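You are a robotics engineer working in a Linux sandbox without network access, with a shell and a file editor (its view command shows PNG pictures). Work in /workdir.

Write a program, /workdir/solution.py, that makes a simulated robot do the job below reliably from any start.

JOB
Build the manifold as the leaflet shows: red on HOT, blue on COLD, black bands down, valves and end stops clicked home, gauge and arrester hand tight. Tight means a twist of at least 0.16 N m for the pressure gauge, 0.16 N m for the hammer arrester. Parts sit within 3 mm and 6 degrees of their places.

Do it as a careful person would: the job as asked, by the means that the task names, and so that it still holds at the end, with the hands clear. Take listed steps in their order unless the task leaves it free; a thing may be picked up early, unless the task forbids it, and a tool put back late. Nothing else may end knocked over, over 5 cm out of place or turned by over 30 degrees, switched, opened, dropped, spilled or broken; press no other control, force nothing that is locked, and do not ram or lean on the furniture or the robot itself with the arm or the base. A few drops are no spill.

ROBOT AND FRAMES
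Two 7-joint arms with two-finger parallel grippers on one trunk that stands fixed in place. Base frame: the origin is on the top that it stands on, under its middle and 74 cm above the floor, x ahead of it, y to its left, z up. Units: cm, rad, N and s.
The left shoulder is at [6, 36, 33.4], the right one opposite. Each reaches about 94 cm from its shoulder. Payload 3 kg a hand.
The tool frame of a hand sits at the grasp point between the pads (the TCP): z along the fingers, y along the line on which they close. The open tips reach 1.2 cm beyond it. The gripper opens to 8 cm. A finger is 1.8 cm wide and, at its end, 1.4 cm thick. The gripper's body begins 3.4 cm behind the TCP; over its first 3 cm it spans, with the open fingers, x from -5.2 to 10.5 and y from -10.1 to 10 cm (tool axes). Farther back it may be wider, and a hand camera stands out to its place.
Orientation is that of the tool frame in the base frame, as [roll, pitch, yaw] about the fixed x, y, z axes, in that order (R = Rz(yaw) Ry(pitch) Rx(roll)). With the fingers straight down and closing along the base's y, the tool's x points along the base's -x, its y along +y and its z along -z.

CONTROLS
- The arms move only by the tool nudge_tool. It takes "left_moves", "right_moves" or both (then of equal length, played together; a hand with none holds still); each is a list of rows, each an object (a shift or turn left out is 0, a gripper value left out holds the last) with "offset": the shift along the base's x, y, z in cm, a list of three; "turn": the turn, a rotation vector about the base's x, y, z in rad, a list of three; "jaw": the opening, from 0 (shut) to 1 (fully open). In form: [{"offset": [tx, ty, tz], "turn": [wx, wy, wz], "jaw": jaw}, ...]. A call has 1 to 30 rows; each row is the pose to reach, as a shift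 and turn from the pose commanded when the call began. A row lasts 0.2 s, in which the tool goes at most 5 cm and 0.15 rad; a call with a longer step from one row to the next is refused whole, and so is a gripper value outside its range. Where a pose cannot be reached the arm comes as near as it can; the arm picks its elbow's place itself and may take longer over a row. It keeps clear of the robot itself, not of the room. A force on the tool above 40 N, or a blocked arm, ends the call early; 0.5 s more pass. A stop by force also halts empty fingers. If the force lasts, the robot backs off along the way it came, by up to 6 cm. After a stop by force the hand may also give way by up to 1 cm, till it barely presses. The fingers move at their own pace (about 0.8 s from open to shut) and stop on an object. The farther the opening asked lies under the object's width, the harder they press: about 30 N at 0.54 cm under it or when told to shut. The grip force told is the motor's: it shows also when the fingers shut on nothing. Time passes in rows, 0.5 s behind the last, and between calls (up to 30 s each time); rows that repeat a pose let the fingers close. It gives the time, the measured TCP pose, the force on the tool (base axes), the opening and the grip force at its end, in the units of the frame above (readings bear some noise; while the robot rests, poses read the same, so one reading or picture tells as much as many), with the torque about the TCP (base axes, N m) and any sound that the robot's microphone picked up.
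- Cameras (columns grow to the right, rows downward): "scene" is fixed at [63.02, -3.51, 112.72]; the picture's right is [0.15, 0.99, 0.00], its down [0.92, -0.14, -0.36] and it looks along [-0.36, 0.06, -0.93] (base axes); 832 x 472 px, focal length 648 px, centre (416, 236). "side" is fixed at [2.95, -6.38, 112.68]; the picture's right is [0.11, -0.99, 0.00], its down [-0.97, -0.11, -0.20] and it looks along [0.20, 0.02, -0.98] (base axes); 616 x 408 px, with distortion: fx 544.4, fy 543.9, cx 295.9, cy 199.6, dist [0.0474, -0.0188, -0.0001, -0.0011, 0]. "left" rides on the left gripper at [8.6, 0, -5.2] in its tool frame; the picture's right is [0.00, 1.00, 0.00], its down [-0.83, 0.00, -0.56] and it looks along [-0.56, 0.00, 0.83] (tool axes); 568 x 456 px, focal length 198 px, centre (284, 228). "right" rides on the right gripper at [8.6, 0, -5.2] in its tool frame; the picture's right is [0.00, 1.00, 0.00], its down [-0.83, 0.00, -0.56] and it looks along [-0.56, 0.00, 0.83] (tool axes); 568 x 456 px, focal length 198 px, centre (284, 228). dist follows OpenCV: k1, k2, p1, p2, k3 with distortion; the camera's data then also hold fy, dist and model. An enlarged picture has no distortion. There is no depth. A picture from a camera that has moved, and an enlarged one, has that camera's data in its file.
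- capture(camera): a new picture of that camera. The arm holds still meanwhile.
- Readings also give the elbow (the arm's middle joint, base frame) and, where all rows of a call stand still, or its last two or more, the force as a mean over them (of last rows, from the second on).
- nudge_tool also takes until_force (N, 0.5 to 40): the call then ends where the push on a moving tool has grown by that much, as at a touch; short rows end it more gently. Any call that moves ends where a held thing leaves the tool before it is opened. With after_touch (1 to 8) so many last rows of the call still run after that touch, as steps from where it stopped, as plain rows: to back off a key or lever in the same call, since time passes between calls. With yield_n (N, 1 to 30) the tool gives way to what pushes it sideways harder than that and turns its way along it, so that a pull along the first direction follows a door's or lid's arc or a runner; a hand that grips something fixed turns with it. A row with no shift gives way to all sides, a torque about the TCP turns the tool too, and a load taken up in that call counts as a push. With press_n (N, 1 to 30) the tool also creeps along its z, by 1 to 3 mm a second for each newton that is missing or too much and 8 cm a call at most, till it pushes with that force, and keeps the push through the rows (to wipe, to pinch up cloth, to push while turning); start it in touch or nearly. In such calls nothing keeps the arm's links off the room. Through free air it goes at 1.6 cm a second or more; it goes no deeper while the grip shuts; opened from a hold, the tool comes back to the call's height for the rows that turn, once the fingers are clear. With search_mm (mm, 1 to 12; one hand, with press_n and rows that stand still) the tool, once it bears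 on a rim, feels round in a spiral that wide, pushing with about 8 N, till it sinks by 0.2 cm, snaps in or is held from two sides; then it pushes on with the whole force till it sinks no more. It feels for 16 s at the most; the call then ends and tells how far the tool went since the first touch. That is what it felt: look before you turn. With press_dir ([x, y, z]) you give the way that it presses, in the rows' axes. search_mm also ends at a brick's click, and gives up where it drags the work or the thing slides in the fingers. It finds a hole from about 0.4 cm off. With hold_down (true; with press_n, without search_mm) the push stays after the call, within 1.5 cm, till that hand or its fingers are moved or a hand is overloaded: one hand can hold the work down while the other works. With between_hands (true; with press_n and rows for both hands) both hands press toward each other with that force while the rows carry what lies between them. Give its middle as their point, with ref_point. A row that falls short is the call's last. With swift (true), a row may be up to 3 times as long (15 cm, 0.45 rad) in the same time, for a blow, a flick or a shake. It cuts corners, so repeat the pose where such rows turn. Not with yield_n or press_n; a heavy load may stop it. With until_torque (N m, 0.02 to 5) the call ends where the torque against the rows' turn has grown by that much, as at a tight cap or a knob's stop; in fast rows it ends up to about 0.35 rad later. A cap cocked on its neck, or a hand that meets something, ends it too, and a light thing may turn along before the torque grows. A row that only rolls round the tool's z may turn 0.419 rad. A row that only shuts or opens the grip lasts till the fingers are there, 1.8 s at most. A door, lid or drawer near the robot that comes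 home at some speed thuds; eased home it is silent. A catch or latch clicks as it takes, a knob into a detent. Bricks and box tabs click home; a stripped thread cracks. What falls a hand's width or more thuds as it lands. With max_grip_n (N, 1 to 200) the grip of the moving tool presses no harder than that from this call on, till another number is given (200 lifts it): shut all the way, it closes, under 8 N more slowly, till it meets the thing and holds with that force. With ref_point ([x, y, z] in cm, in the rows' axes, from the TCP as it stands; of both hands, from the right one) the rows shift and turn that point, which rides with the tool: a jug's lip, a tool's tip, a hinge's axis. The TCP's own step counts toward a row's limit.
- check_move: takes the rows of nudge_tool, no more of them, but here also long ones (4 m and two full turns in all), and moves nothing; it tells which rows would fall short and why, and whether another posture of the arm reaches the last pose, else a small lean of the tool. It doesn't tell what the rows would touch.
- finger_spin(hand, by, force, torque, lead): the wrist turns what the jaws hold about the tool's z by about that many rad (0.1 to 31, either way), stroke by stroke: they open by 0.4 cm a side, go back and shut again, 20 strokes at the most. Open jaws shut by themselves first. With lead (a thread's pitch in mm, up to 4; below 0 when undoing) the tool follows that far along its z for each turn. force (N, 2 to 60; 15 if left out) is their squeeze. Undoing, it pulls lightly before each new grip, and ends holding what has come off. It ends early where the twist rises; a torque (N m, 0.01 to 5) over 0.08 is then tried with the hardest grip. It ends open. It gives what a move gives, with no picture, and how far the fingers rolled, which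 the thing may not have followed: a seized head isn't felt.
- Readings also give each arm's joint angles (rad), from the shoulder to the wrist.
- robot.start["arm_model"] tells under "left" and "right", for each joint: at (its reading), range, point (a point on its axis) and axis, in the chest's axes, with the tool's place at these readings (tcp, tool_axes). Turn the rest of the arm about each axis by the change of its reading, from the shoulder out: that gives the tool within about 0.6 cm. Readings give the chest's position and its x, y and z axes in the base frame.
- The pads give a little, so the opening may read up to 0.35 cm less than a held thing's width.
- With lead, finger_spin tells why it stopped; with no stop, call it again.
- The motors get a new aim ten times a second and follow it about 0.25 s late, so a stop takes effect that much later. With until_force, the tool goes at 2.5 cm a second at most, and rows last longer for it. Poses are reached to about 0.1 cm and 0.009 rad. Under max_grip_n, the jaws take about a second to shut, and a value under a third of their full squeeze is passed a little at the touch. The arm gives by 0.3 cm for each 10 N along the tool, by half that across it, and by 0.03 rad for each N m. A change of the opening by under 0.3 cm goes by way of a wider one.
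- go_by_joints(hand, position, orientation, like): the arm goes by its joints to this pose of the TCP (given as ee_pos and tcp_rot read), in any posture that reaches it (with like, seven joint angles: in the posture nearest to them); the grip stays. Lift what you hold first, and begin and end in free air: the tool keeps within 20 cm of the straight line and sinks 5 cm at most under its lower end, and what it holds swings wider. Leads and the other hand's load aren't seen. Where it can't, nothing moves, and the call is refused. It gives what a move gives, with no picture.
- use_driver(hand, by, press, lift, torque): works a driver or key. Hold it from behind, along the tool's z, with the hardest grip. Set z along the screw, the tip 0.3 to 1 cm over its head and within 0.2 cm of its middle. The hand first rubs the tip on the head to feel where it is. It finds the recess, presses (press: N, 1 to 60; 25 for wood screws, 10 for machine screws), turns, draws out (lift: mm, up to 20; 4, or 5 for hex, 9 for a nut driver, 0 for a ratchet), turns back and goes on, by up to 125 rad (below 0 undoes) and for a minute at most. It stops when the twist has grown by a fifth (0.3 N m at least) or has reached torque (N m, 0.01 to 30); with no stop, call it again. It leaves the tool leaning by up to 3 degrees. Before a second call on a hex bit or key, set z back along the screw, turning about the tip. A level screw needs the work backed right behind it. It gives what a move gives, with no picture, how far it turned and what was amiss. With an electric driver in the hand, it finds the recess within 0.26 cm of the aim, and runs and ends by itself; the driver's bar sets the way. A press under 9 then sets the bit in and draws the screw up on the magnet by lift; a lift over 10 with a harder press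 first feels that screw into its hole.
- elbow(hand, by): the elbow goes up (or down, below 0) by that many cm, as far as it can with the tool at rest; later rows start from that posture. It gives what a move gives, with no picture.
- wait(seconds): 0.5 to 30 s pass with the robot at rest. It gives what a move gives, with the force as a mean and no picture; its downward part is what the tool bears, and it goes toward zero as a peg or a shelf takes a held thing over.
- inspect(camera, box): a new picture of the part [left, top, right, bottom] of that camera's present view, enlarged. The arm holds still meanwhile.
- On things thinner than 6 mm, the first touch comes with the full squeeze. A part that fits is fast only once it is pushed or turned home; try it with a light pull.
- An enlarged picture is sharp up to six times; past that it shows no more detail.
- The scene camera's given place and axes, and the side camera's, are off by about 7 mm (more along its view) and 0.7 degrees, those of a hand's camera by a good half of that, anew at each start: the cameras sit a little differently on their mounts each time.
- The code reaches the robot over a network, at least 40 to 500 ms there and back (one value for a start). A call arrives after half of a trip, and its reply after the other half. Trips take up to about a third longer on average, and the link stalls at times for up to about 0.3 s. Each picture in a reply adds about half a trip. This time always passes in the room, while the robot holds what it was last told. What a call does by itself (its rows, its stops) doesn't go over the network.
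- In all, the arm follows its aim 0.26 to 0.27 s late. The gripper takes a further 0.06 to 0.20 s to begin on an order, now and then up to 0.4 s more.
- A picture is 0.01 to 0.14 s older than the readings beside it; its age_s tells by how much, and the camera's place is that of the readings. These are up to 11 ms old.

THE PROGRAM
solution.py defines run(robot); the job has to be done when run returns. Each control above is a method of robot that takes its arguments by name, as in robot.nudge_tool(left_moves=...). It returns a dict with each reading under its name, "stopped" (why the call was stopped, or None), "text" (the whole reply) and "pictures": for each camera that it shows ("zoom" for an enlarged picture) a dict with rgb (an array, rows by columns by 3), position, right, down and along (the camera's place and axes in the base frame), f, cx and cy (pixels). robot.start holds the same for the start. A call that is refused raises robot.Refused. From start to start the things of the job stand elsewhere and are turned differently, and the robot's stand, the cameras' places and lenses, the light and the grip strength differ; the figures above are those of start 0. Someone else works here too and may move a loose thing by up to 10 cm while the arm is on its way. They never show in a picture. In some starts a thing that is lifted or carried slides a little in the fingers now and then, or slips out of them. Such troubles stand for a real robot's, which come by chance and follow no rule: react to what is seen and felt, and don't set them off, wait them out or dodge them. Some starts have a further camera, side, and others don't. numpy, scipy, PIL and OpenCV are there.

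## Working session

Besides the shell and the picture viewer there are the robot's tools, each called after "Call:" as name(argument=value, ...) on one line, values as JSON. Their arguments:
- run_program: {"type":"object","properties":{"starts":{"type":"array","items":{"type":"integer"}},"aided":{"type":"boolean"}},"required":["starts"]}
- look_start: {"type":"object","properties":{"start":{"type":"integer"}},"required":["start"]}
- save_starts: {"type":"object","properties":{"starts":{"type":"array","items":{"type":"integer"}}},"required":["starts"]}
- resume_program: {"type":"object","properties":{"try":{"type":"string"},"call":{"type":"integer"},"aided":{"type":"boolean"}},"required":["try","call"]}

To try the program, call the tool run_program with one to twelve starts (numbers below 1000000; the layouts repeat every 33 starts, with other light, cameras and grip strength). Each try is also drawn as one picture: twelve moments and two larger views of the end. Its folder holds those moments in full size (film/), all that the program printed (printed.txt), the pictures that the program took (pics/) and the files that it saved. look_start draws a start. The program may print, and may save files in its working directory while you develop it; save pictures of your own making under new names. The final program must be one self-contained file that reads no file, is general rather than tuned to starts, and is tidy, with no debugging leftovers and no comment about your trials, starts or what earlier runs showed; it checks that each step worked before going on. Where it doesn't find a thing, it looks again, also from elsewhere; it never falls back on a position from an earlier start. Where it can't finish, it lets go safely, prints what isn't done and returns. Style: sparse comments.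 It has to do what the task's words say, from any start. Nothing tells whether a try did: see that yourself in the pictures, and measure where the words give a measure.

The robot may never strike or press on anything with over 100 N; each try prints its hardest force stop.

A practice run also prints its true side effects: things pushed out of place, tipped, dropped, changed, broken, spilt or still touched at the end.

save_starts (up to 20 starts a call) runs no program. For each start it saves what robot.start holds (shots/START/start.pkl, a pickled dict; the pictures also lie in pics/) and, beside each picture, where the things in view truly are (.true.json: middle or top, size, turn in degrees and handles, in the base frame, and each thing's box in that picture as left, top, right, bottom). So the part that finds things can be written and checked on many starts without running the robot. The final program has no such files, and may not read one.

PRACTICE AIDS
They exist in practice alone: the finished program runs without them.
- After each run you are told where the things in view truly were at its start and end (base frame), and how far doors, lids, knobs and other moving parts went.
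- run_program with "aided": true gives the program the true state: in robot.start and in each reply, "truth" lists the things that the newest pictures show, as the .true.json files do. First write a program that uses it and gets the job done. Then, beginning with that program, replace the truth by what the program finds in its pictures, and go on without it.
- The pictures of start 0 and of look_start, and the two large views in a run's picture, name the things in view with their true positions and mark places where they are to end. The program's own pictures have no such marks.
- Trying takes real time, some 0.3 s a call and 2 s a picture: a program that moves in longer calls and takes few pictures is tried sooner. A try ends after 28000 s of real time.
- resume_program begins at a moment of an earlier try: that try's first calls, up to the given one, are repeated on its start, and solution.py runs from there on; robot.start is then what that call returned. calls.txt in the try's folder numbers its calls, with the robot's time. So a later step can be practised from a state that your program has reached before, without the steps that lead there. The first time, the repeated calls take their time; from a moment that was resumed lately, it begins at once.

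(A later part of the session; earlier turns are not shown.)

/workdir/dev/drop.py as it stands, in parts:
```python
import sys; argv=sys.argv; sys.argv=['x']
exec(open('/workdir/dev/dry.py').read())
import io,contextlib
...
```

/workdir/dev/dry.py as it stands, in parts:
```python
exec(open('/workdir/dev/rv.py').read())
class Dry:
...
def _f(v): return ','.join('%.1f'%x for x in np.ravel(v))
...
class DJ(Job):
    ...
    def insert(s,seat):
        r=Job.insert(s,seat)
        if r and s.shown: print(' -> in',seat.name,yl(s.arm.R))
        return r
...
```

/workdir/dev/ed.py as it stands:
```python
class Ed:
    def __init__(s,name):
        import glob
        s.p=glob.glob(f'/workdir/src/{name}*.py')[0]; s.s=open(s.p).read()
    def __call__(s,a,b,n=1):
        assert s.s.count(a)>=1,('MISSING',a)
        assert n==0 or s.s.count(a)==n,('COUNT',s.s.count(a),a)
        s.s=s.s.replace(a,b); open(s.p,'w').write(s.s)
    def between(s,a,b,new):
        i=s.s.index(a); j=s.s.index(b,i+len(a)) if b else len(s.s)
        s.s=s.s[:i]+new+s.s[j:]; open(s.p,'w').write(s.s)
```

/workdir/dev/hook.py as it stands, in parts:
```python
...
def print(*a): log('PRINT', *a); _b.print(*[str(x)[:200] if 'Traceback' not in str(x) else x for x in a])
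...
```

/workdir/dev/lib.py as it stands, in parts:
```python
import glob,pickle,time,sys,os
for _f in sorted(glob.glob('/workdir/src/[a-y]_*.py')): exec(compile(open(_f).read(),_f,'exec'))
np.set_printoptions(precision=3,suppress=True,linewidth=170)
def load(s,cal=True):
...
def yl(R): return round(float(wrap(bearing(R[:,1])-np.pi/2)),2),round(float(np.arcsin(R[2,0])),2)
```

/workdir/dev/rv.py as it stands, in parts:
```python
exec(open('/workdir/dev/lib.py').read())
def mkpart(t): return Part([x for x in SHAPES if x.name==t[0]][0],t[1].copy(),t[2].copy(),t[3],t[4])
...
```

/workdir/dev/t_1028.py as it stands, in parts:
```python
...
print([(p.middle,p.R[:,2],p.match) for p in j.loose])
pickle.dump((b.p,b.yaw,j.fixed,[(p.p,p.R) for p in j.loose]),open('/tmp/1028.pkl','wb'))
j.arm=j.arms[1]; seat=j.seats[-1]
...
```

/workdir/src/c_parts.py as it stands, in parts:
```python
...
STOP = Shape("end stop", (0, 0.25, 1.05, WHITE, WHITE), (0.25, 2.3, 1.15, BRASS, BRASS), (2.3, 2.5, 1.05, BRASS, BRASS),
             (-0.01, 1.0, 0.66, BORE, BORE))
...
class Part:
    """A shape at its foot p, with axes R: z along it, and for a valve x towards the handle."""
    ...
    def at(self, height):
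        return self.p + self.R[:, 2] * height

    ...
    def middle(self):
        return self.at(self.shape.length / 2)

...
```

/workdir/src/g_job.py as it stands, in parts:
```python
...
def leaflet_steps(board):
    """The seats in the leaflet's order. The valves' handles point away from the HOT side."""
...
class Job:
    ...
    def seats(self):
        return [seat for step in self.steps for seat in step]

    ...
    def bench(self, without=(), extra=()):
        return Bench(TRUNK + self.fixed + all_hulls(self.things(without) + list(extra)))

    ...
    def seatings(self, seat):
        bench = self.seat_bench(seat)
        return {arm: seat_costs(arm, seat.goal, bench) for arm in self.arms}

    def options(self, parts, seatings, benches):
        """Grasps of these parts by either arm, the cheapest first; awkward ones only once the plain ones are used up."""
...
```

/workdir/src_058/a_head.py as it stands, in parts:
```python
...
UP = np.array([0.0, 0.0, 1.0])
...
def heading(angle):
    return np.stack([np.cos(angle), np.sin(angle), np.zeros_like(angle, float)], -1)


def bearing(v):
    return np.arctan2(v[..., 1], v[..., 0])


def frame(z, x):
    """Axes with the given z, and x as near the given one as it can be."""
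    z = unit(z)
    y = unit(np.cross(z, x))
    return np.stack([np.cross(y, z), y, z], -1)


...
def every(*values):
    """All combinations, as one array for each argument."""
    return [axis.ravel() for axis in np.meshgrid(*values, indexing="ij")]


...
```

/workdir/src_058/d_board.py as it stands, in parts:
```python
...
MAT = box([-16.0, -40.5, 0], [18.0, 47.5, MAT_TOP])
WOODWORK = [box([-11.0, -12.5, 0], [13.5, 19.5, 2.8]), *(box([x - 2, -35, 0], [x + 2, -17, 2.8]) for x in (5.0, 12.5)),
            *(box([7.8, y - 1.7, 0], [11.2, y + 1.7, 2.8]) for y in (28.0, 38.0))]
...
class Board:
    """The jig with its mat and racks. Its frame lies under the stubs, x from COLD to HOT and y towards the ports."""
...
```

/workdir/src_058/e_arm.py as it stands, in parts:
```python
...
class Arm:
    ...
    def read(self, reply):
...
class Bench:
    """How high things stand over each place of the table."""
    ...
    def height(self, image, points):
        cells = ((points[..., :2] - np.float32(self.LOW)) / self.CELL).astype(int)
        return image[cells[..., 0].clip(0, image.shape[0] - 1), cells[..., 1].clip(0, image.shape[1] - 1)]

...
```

```bash
cd /workdir && python3 - <<'E'
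import sys; sys.path.insert(0,'dev')
from ed import Ed
e=Ed('f_')
e('''        return every(bearing(axis) + np.add.outer([0, np.pi], [0, -0.2, 0.2]), leans, np.arange(-3, 3) / 4, [0, -0.6, 0.6, -1.2, 1.2, -2.2, 2.2],
''','''        skews = [0, -0.2, 0.2] + [-0.4, 0.4] * (part.shape is STOP)
        return every(bearing(axis) + np.add.outer([0, np.pi], skews), leans, np.arange(-3, 3) / 4, [0, -0.6, 0.6, -1.2, 1.2, -2.2, 2.2],
''')
e('+ 15 * np.abs(held_axis[:, 1])','+ np.interp(np.abs(held_axis[:, 1]), [0, 0.25, 0.4], [0, 3.75, 30])')
E
cat > dev/t_skew.py <<'E'
import sys; argv=sys.argv; sys.argv=['x']
src=open('/workdir/dev/lib.py').read().replace('/workdir/src/','/workdir/%s/'%argv[1])
rv=open('/workdir/dev/rv.py').read().split('\n',1)[1]; dry=open('/workdir/dev/dry.py').read().split('\n',1)[1]
exec(src); exec(rv); exec(dry)
bp,by,fixed,L=pickle.load(open('/tmp/1028.pkl','rb')); b=Board(bp,by)
j=DJ(Dry()); j.board,j.steps,j.fixed,j.loud=b,leaflet_steps(b),fixed,True; j.ground=Bench([b.at(h) for h in(MAT,*WOODWORK)])
for s in j.seats[:-1]: s.part,s.fast=s.goal,True
seat=j.seats[-1]; seatings=j.seatings(seat); bench=j.bench(); j.arm=j.arms[1]
def place(xy,ang):
    lv=bench.height(j.ground.bare,xy); ax=heading(ang); q=Part(STOP,np.r_[xy[:2],lv+1.15]-ax*1.25,frame(ax,UP))
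    pts=np.concatenate([q.at(z)+r*heading(np.arange(12)*np.pi/6)@q.R.T for lo,hi,r in STOP.stack[:,:3] for z in (lo,(lo+hi)/2,hi)])
    h=bench.height(bench.bare,pts)
    return q,(pts[:,2]+.02>h).all(),(h<1).all() and all(np.linalg.norm((q.middle-a.shoulder)[:2])>11 for a in j.arms) and xy[1]>-42 and xy[0]<73
def case(seed):
    if seed==0: return Part(STOP,*L[0])
    rg=np.random.default_rng(seed)
    while True:
        xy=np.r_[rg.uniform(8,64),rg.uniform(-38,-14),0]; ang=rg.uniform(0,6.28); q,a,c=place(xy,ang)
        if a and c: break
    for _ in range(int(rg.exponential(8)/.1)):
        xy=xy+.1*heading(ang+np.pi/2); n,a,c=place(xy,ang)
        if not c or (not a and q.middle[2]<1.5): break
        if a: q=n
    return q
bad=[];t=time.time();cs=[]
for seed in range(int(argv[2])):
    q=case(seed); j.loose=[q]
    g=next(j.options([q],seatings,{q:bench}),None); cs.append(g.cost if g else 99)
    if not g or g.cost>26: print(seed,_f(q.middle),_f(q.R[:2,2]),g and '%.0f %s skew %.2f'%(g.cost,yl(g.R),q.R[:,2]@g.R[:,1]),flush=True)
print(argv[1],np.histogram(cs,[0,7,15,26,98,100])[0],time.time()-t)
E
(OMP_NUM_THREADS=1 timeout 280 python3 dev/t_skew.py src_058 150 > /tmp/a.txt 2>&1 &) ; OMP_NUM_THREADS=1 timeout 280 python3 dev/t_skew.py src 150 > /tmp/b.txt 2>&1; cat /tmp/a.txt; echo; cat /tmp/b.txt
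```

```text
0 64.6,-24.3,1.1 -0.4,-0.9 None
3 14.4,-28.8,1.1 -1.0,-0.1 None
4 61.0,-24.6,1.1 1.0,-0.2 None
6 10.3,-13.6,1.1 0.5,-0.9 27 (1.85, 0.3) skew -0.20
7 50.0,-15.3,2.0 0.2,-1.0 31 (0.16, 0.15) skew -1.00
11 53.8,-24.5,1.1 1.0,-0.1 32 (-1.69, 0.9) skew 1.00
12 14.7,-29.2,1.1 0.1,1.0 None
16 26.4,-15.4,2.0 1.0,0.1 33 (1.71, -0.3) skew -1.00
23 15.0,-21.8,1.1 0.6,-0.8 31 (0.65, 0.6) skew -1.00
25 16.9,-38.0,2.0 0.2,1.0 30 (-0.21, 0.9) skew 1.00
26 14.0,-28.4,1.1 -0.5,0.8 None
29 10.8,-26.0,1.1 -1.0,-0.1 None
32 16.6,-24.7,2.0 -0.7,0.7 30 (0.8, 0.6) skew 1.00
33 33.8,-22.9,2.0 0.8,-0.5 None
34 -2.4,-16.6,1.1 0.0,1.0 31 (-3.04, 0.9) skew -0.99
38 43.5,-15.4,2.0 1.0,0.2 28 (1.82, 0.0) skew -1.00
42 33.9,-27.8,2.0 0.9,-0.4 None
43 48.9,-33.9,2.0 -0.9,0.5 31 (2.84, 0.15) skew -0.20
52 9.5,-19.4,1.1 1.0,-0.2 31 (1.22, 0.6) skew -0.99
61 32.8,-21.6,2.0 -0.5,-0.9 28 (0.87, 0.2) skew -0.20
62 27.0,-15.6,2.0 0.9,-0.5 None
64 60.6,-24.8,1.1 0.9,0.4 None
65 10.4,-25.8,1.1 -0.7,0.7 None
66 13.6,-28.0,1.1 -1.0,0.2 None
71 34.3,-24.5,2.0 0.1,-1.0 27 (0.07, 0.15) skew -1.00
73 61.5,-24.6,1.1 1.0,0.2 None
77 51.8,-24.8,1.1 0.0,1.0 31 (-0.04, -0.15) skew 1.00
81 33.8,-30.5,2.0 0.8,-0.5 None
82 64.3,-24.8,1.1 0.9,-0.4 None
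84 50.5,-16.4,2.0 -0.0,-1.0 29 (-0.01, -0.3) skew -1.00
86 34.1,-27.7,2.0 0.3,-1.0 29 (0.27, 0.3) skew -1.00
87 24.9,-15.2,2.0 1.0,0.0 33 (1.59, -0.3) skew -1.00
89 11.0,-22.4,1.1 0.8,-0.6 31 (1.1, 0.75) skew -0.99
104 15.4,-29.0,1.1 0.0,-1.0 None
106 52.3,-26.0,1.1 0.7,0.7 None
112 14.5,-17.7,1.1 0.3,-1.0 34 (0.45, 0.45) skew -0.99
113 17.0,-35.7,2.0 -0.2,1.0 32 (0.03, 0.9) skew 0.99
114 33.9,-23.8,2.0 0.8,-0.6 None
116 20.0,-8.6,2.0 1.0,-0.3 28 (-0.07, -0.05) skew -0.20
120 51.8,-36.7,1.1 -0.0,1.0 27 (0.01, 0.0) skew 1.00
123 34.0,-27.4,2.0 0.4,-0.9 30 (0.24, 0.3) skew -0.99
125 52.3,-30.2,1.1 -0.8,0.6 28 (0.88, 0.0) skew 1.00
126 4.3,-6.2,1.1 0.9,0.4 None
129 33.8,-26.6,2.0 0.8,-0.6 None
130 32.9,-36.3,2.0 -0.3,0.9 26 (0.35, 0.3) skew 1.00
131 6.6,-7.7,1.1 0.8,0.6 None
132 38.2,-15.3,2.0 1.0,-0.2 29 (1.38, -0.15) skew -1.00
133 59.6,-28.2,1.1 -0.6,0.8 27 (-1.08, 0.85) skew -0.20
141 49.2,-12.1,2.0 1.0,0.0 32 (0.21, 0.15) skew -0.20
142 16.9,-34.7,2.0 -0.6,0.8 None
144 52.1,-36.7,1.1 -0.3,1.0 28 (0.31, 0.3) skew 1.00
146 52.3,-30.0,1.1 -0.9,0.5 28 (1.1, 0.0) skew 1.00
147 12.3,-23.2,1.1 -0.8,0.6 50 (1.09, 0.6) skew 0.99
149 48.7,-26.8,2.0 0.3,0.9 29 (-0.32, -0.15) skew 1.00
src_058 [13 27 56 32 22] 69.86442828178406

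0 64.6,-24.3,1.1 -0.4,-0.9 None
3 14.4,-28.8,1.1 -1.0,-0.1 None
4 61.0,-24.6,1.1 1.0,-0.2 None
6 10.3,-13.6,1.1 0.5,-0.9 27 (1.85, 0.3) skew -0.20
7 50.0,-15.3,2.0 0.2,-1.0 31 (0.16, 0.15) skew -1.00
11 53.8,-24.5,1.1 1.0,-0.1 32 (-1.69, 0.9) skew 1.00
12 14.7,-29.2,1.1 0.1,1.0 None
16 26.4,-15.4,2.0 1.0,0.1 33 (1.71, -0.3) skew -1.00
23 15.0,-21.8,1.1 0.6,-0.8 31 (0.65, 0.6) skew -1.00
25 16.9,-38.0,2.0 0.2,1.0 30 (-0.21, 0.9) skew 1.00
26 14.0,-28.4,1.1 -0.5,0.8 None
29 10.8,-26.0,1.1 -1.0,-0.1 None
32 16.6,-24.7,2.0 -0.7,0.7 30 (0.8, 0.6) skew 1.00
33 33.8,-22.9,2.0 0.8,-0.5 49 (-0.18, 0.45) skew -0.39
34 -2.4,-16.6,1.1 0.0,1.0 31 (-3.04, 0.9) skew -0.99
38 43.5,-15.4,2.0 1.0,0.2 28 (1.82, 0.0) skew -1.00
42 33.9,-27.8,2.0 0.9,-0.4 45 (3.08, -0.3) skew 0.39
43 48.9,-33.9,2.0 -0.9,0.5 31 (2.84, 0.15) skew -0.20
52 9.5,-19.4,1.1 1.0,-0.2 31 (1.22, 0.6) skew -0.99
61 32.8,-21.6,2.0 -0.5,-0.9 28 (0.87, 0.2) skew -0.20
62 27.0,-15.6,2.0 0.9,-0.5 None
64 60.6,-24.8,1.1 0.9,0.4 None
65 10.4,-25.8,1.1 -0.7,0.7 None
66 13.6,-28.0,1.1 -1.0,0.2 None
71 34.3,-24.5,2.0 0.1,-1.0 27 (0.07, 0.15) skew -1.00
73 61.5,-24.6,1.1 1.0,0.2 None
77 51.8,-24.8,1.1 0.0,1.0 31 (-0.04, -0.15) skew 1.00
81 33.8,-30.5,2.0 0.8,-0.5 49 (-0.16, 0.45) skew -0.39
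82 64.3,-24.8,1.1 0.9,-0.4 None
84 50.5,-16.4,2.0 -0.0,-1.0 29 (-0.01, -0.3) skew -1.00
86 34.1,-27.7,2.0 0.3,-1.0 29 (0.27, 0.3) skew -1.00
87 24.9,-15.2,2.0 1.0,0.0 33 (1.59, -0.3) skew -1.00
89 11.0,-22.4,1.1 0.8,-0.6 31 (1.1, 0.75) skew -0.99
104 15.4,-29.0,1.1 0.0,-1.0 None
106 52.3,-26.0,1.1 0.7,0.7 None
112 14.5,-17.7,1.1 0.3,-1.0 34 (0.45, 0.45) skew -0.99
113 17.0,-35.7,2.0 -0.2,1.0 32 (0.03, 0.9) skew 0.99
114 33.9,-23.8,2.0 0.8,-0.6 None
116 20.0,-8.6,2.0 1.0,-0.3 28 (-0.07, -0.05) skew -0.20
120 51.8,-36.7,1.1 -0.0,1.0 27 (0.01, 0.0) skew 1.00
123 34.0,-27.4,2.0 0.4,-0.9 30 (0.24, 0.3) skew -0.99
125 52.3,-30.2,1.1 -0.8,0.6 28 (0.88, 0.0) skew 1.00
126 4.3,-6.2,1.1 0.9,0.4 None
129 33.8,-26.6,2.0 0.8,-0.6 50 (-0.24, 0.15) skew -0.39
130 32.9,-36.3,2.0 -0.3,0.9 26 (0.35, 0.3) skew 1.00
131 6.6,-7.7,1.1 0.8,0.6 49 (0.21, 0.6) skew 0.39
132 38.2,-15.3,2.0 1.0,-0.2 29 (1.38, -0.15) skew -1.00
133 59.6,-28.2,1.1 -0.6,0.8 27 (-1.08, 0.85) skew -0.20
141 49.2,-12.1,2.0 1.0,0.0 32 (0.21, 0.15) skew -0.20
142 16.9,-34.7,2.0 -0.6,0.8 None
144 52.1,-36.7,1.1 -0.3,1.0 28 (0.31, 0.3) skew 1.00
146 52.3,-30.0,1.1 -0.9,0.5 28 (1.1, 0.0) skew 1.00
147 12.3,-23.2,1.1 -0.8,0.6 50 (1.09, 0.6) skew 0.99
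149 48.7,-26.8,2.0 0.3,0.9 29 (-0.32, -0.15) skew 1.00
src [13 27 56 37 17] 84.59063005447388
```

```bash
cd /workdir && cat src_058/[a-y]_*.py | cmp - solution.py && echo same && ls runs | tail -14 && diff -r src src_058 | head -80; ls src
```

```text
same
057_start998
057_start999
058_start1007
058_start1010
058_start1012
058_start1014
058_start1015
058_start1017
058_start1019
058_start1020
058_start1022
058_start1025
058_start1028
058_start1033
diff -r src/f_plan.py src_058/f_plan.py
121,122c121
<         skews = [0, -0.2, 0.2] + [-0.4, 0.4] * (part.shape is STOP)
<         return every(bearing(axis) + np.add.outer([0, np.pi], skews), leans, np.arange(-3, 3) / 4, [0, -0.6, 0.6, -1.2, 1.2, -2.2, 2.2],
---
>         return every(bearing(axis) + np.add.outer([0, np.pi], [0, -0.2, 0.2]), leans, np.arange(-3, 3) / 4, [0, -0.6, 0.6, -1.2, 1.2, -2.2, 2.2],
165c164
<     cost += 3 * np.abs(y) + np.abs(x) + 1.5 * z + 4 * ramp(-contact, -1.4, -0.3) + np.interp(np.abs(held_axis[:, 1]), [0, 0.25, 0.4], [0, 3.75, 30])
---
>     cost += 3 * np.abs(y) + np.abs(x) + 1.5 * z + 4 * ramp(-contact, -1.4, -0.3) + 15 * np.abs(held_axis[:, 1])
a_head.py
b_view.py
c_parts.py
d_board.py
e_arm.py
f_plan.py
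g_job.py
```

```bash
cd /workdir && ls runs/058_start1007 runs/058_start1007/film; ls runs/058_start1007/pics | tail -8; wc -l src/*
```

```text
runs/058_start1007:
calls.txt
film
film.png
pics
printed.txt
solution.py

runs/058_start1007/film:
00_0s.png
01_47s.png
02_84s.png
03_138s.png
04_204s.png
05_441s.png
06_628s.png
07_905s.png
08_1058s.png
09_1302s.png
10_1522s.png
11_1849s.png
963_zoom.json
963_zoom.png
970_zoom.json
970_zoom.png
975_zoom.json
975_zoom.png
985_zoom.json
985_zoom.png
    67 src/a_head.py
   128 src/b_view.py
   415 src/c_parts.py
   138 src/d_board.py
   294 src/e_arm.py
   235 src/f_plan.py
   646 src/g_job.py
  1923 total
```

```bash
cd /workdir && cat > dev/sheet058.py <<'E'
import glob,os,sys
from PIL import Image, ImageDraw
pre=sys.argv[1]
ds=sorted(glob.glob(f'runs/{pre}_start*'))
for k in range(0,len(ds),6):
    sh=Image.new('RGB',(1920,1040))
    for i,d in enumerate(ds[k:k+6]):
        fs=sorted(glob.glob(d+'/pics/*zoom.png'),key=lambda f:int(os.path.basename(f).split('_')[0]))
        im=Image.open(fs[-1]).convert('RGB'); im.thumbnail((640,520))
        ImageDraw.Draw(im).text((5,5),d+' '+os.path.basename(fs[-1]),fill=(255,255,0))
        sh.paste(im,(i%3*640,i//3*520))
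    sh.save(f'dev/end_{pre}_{k//6}.png')
E
python3 dev/sheet058.py 058
```

```text
(no output)
```

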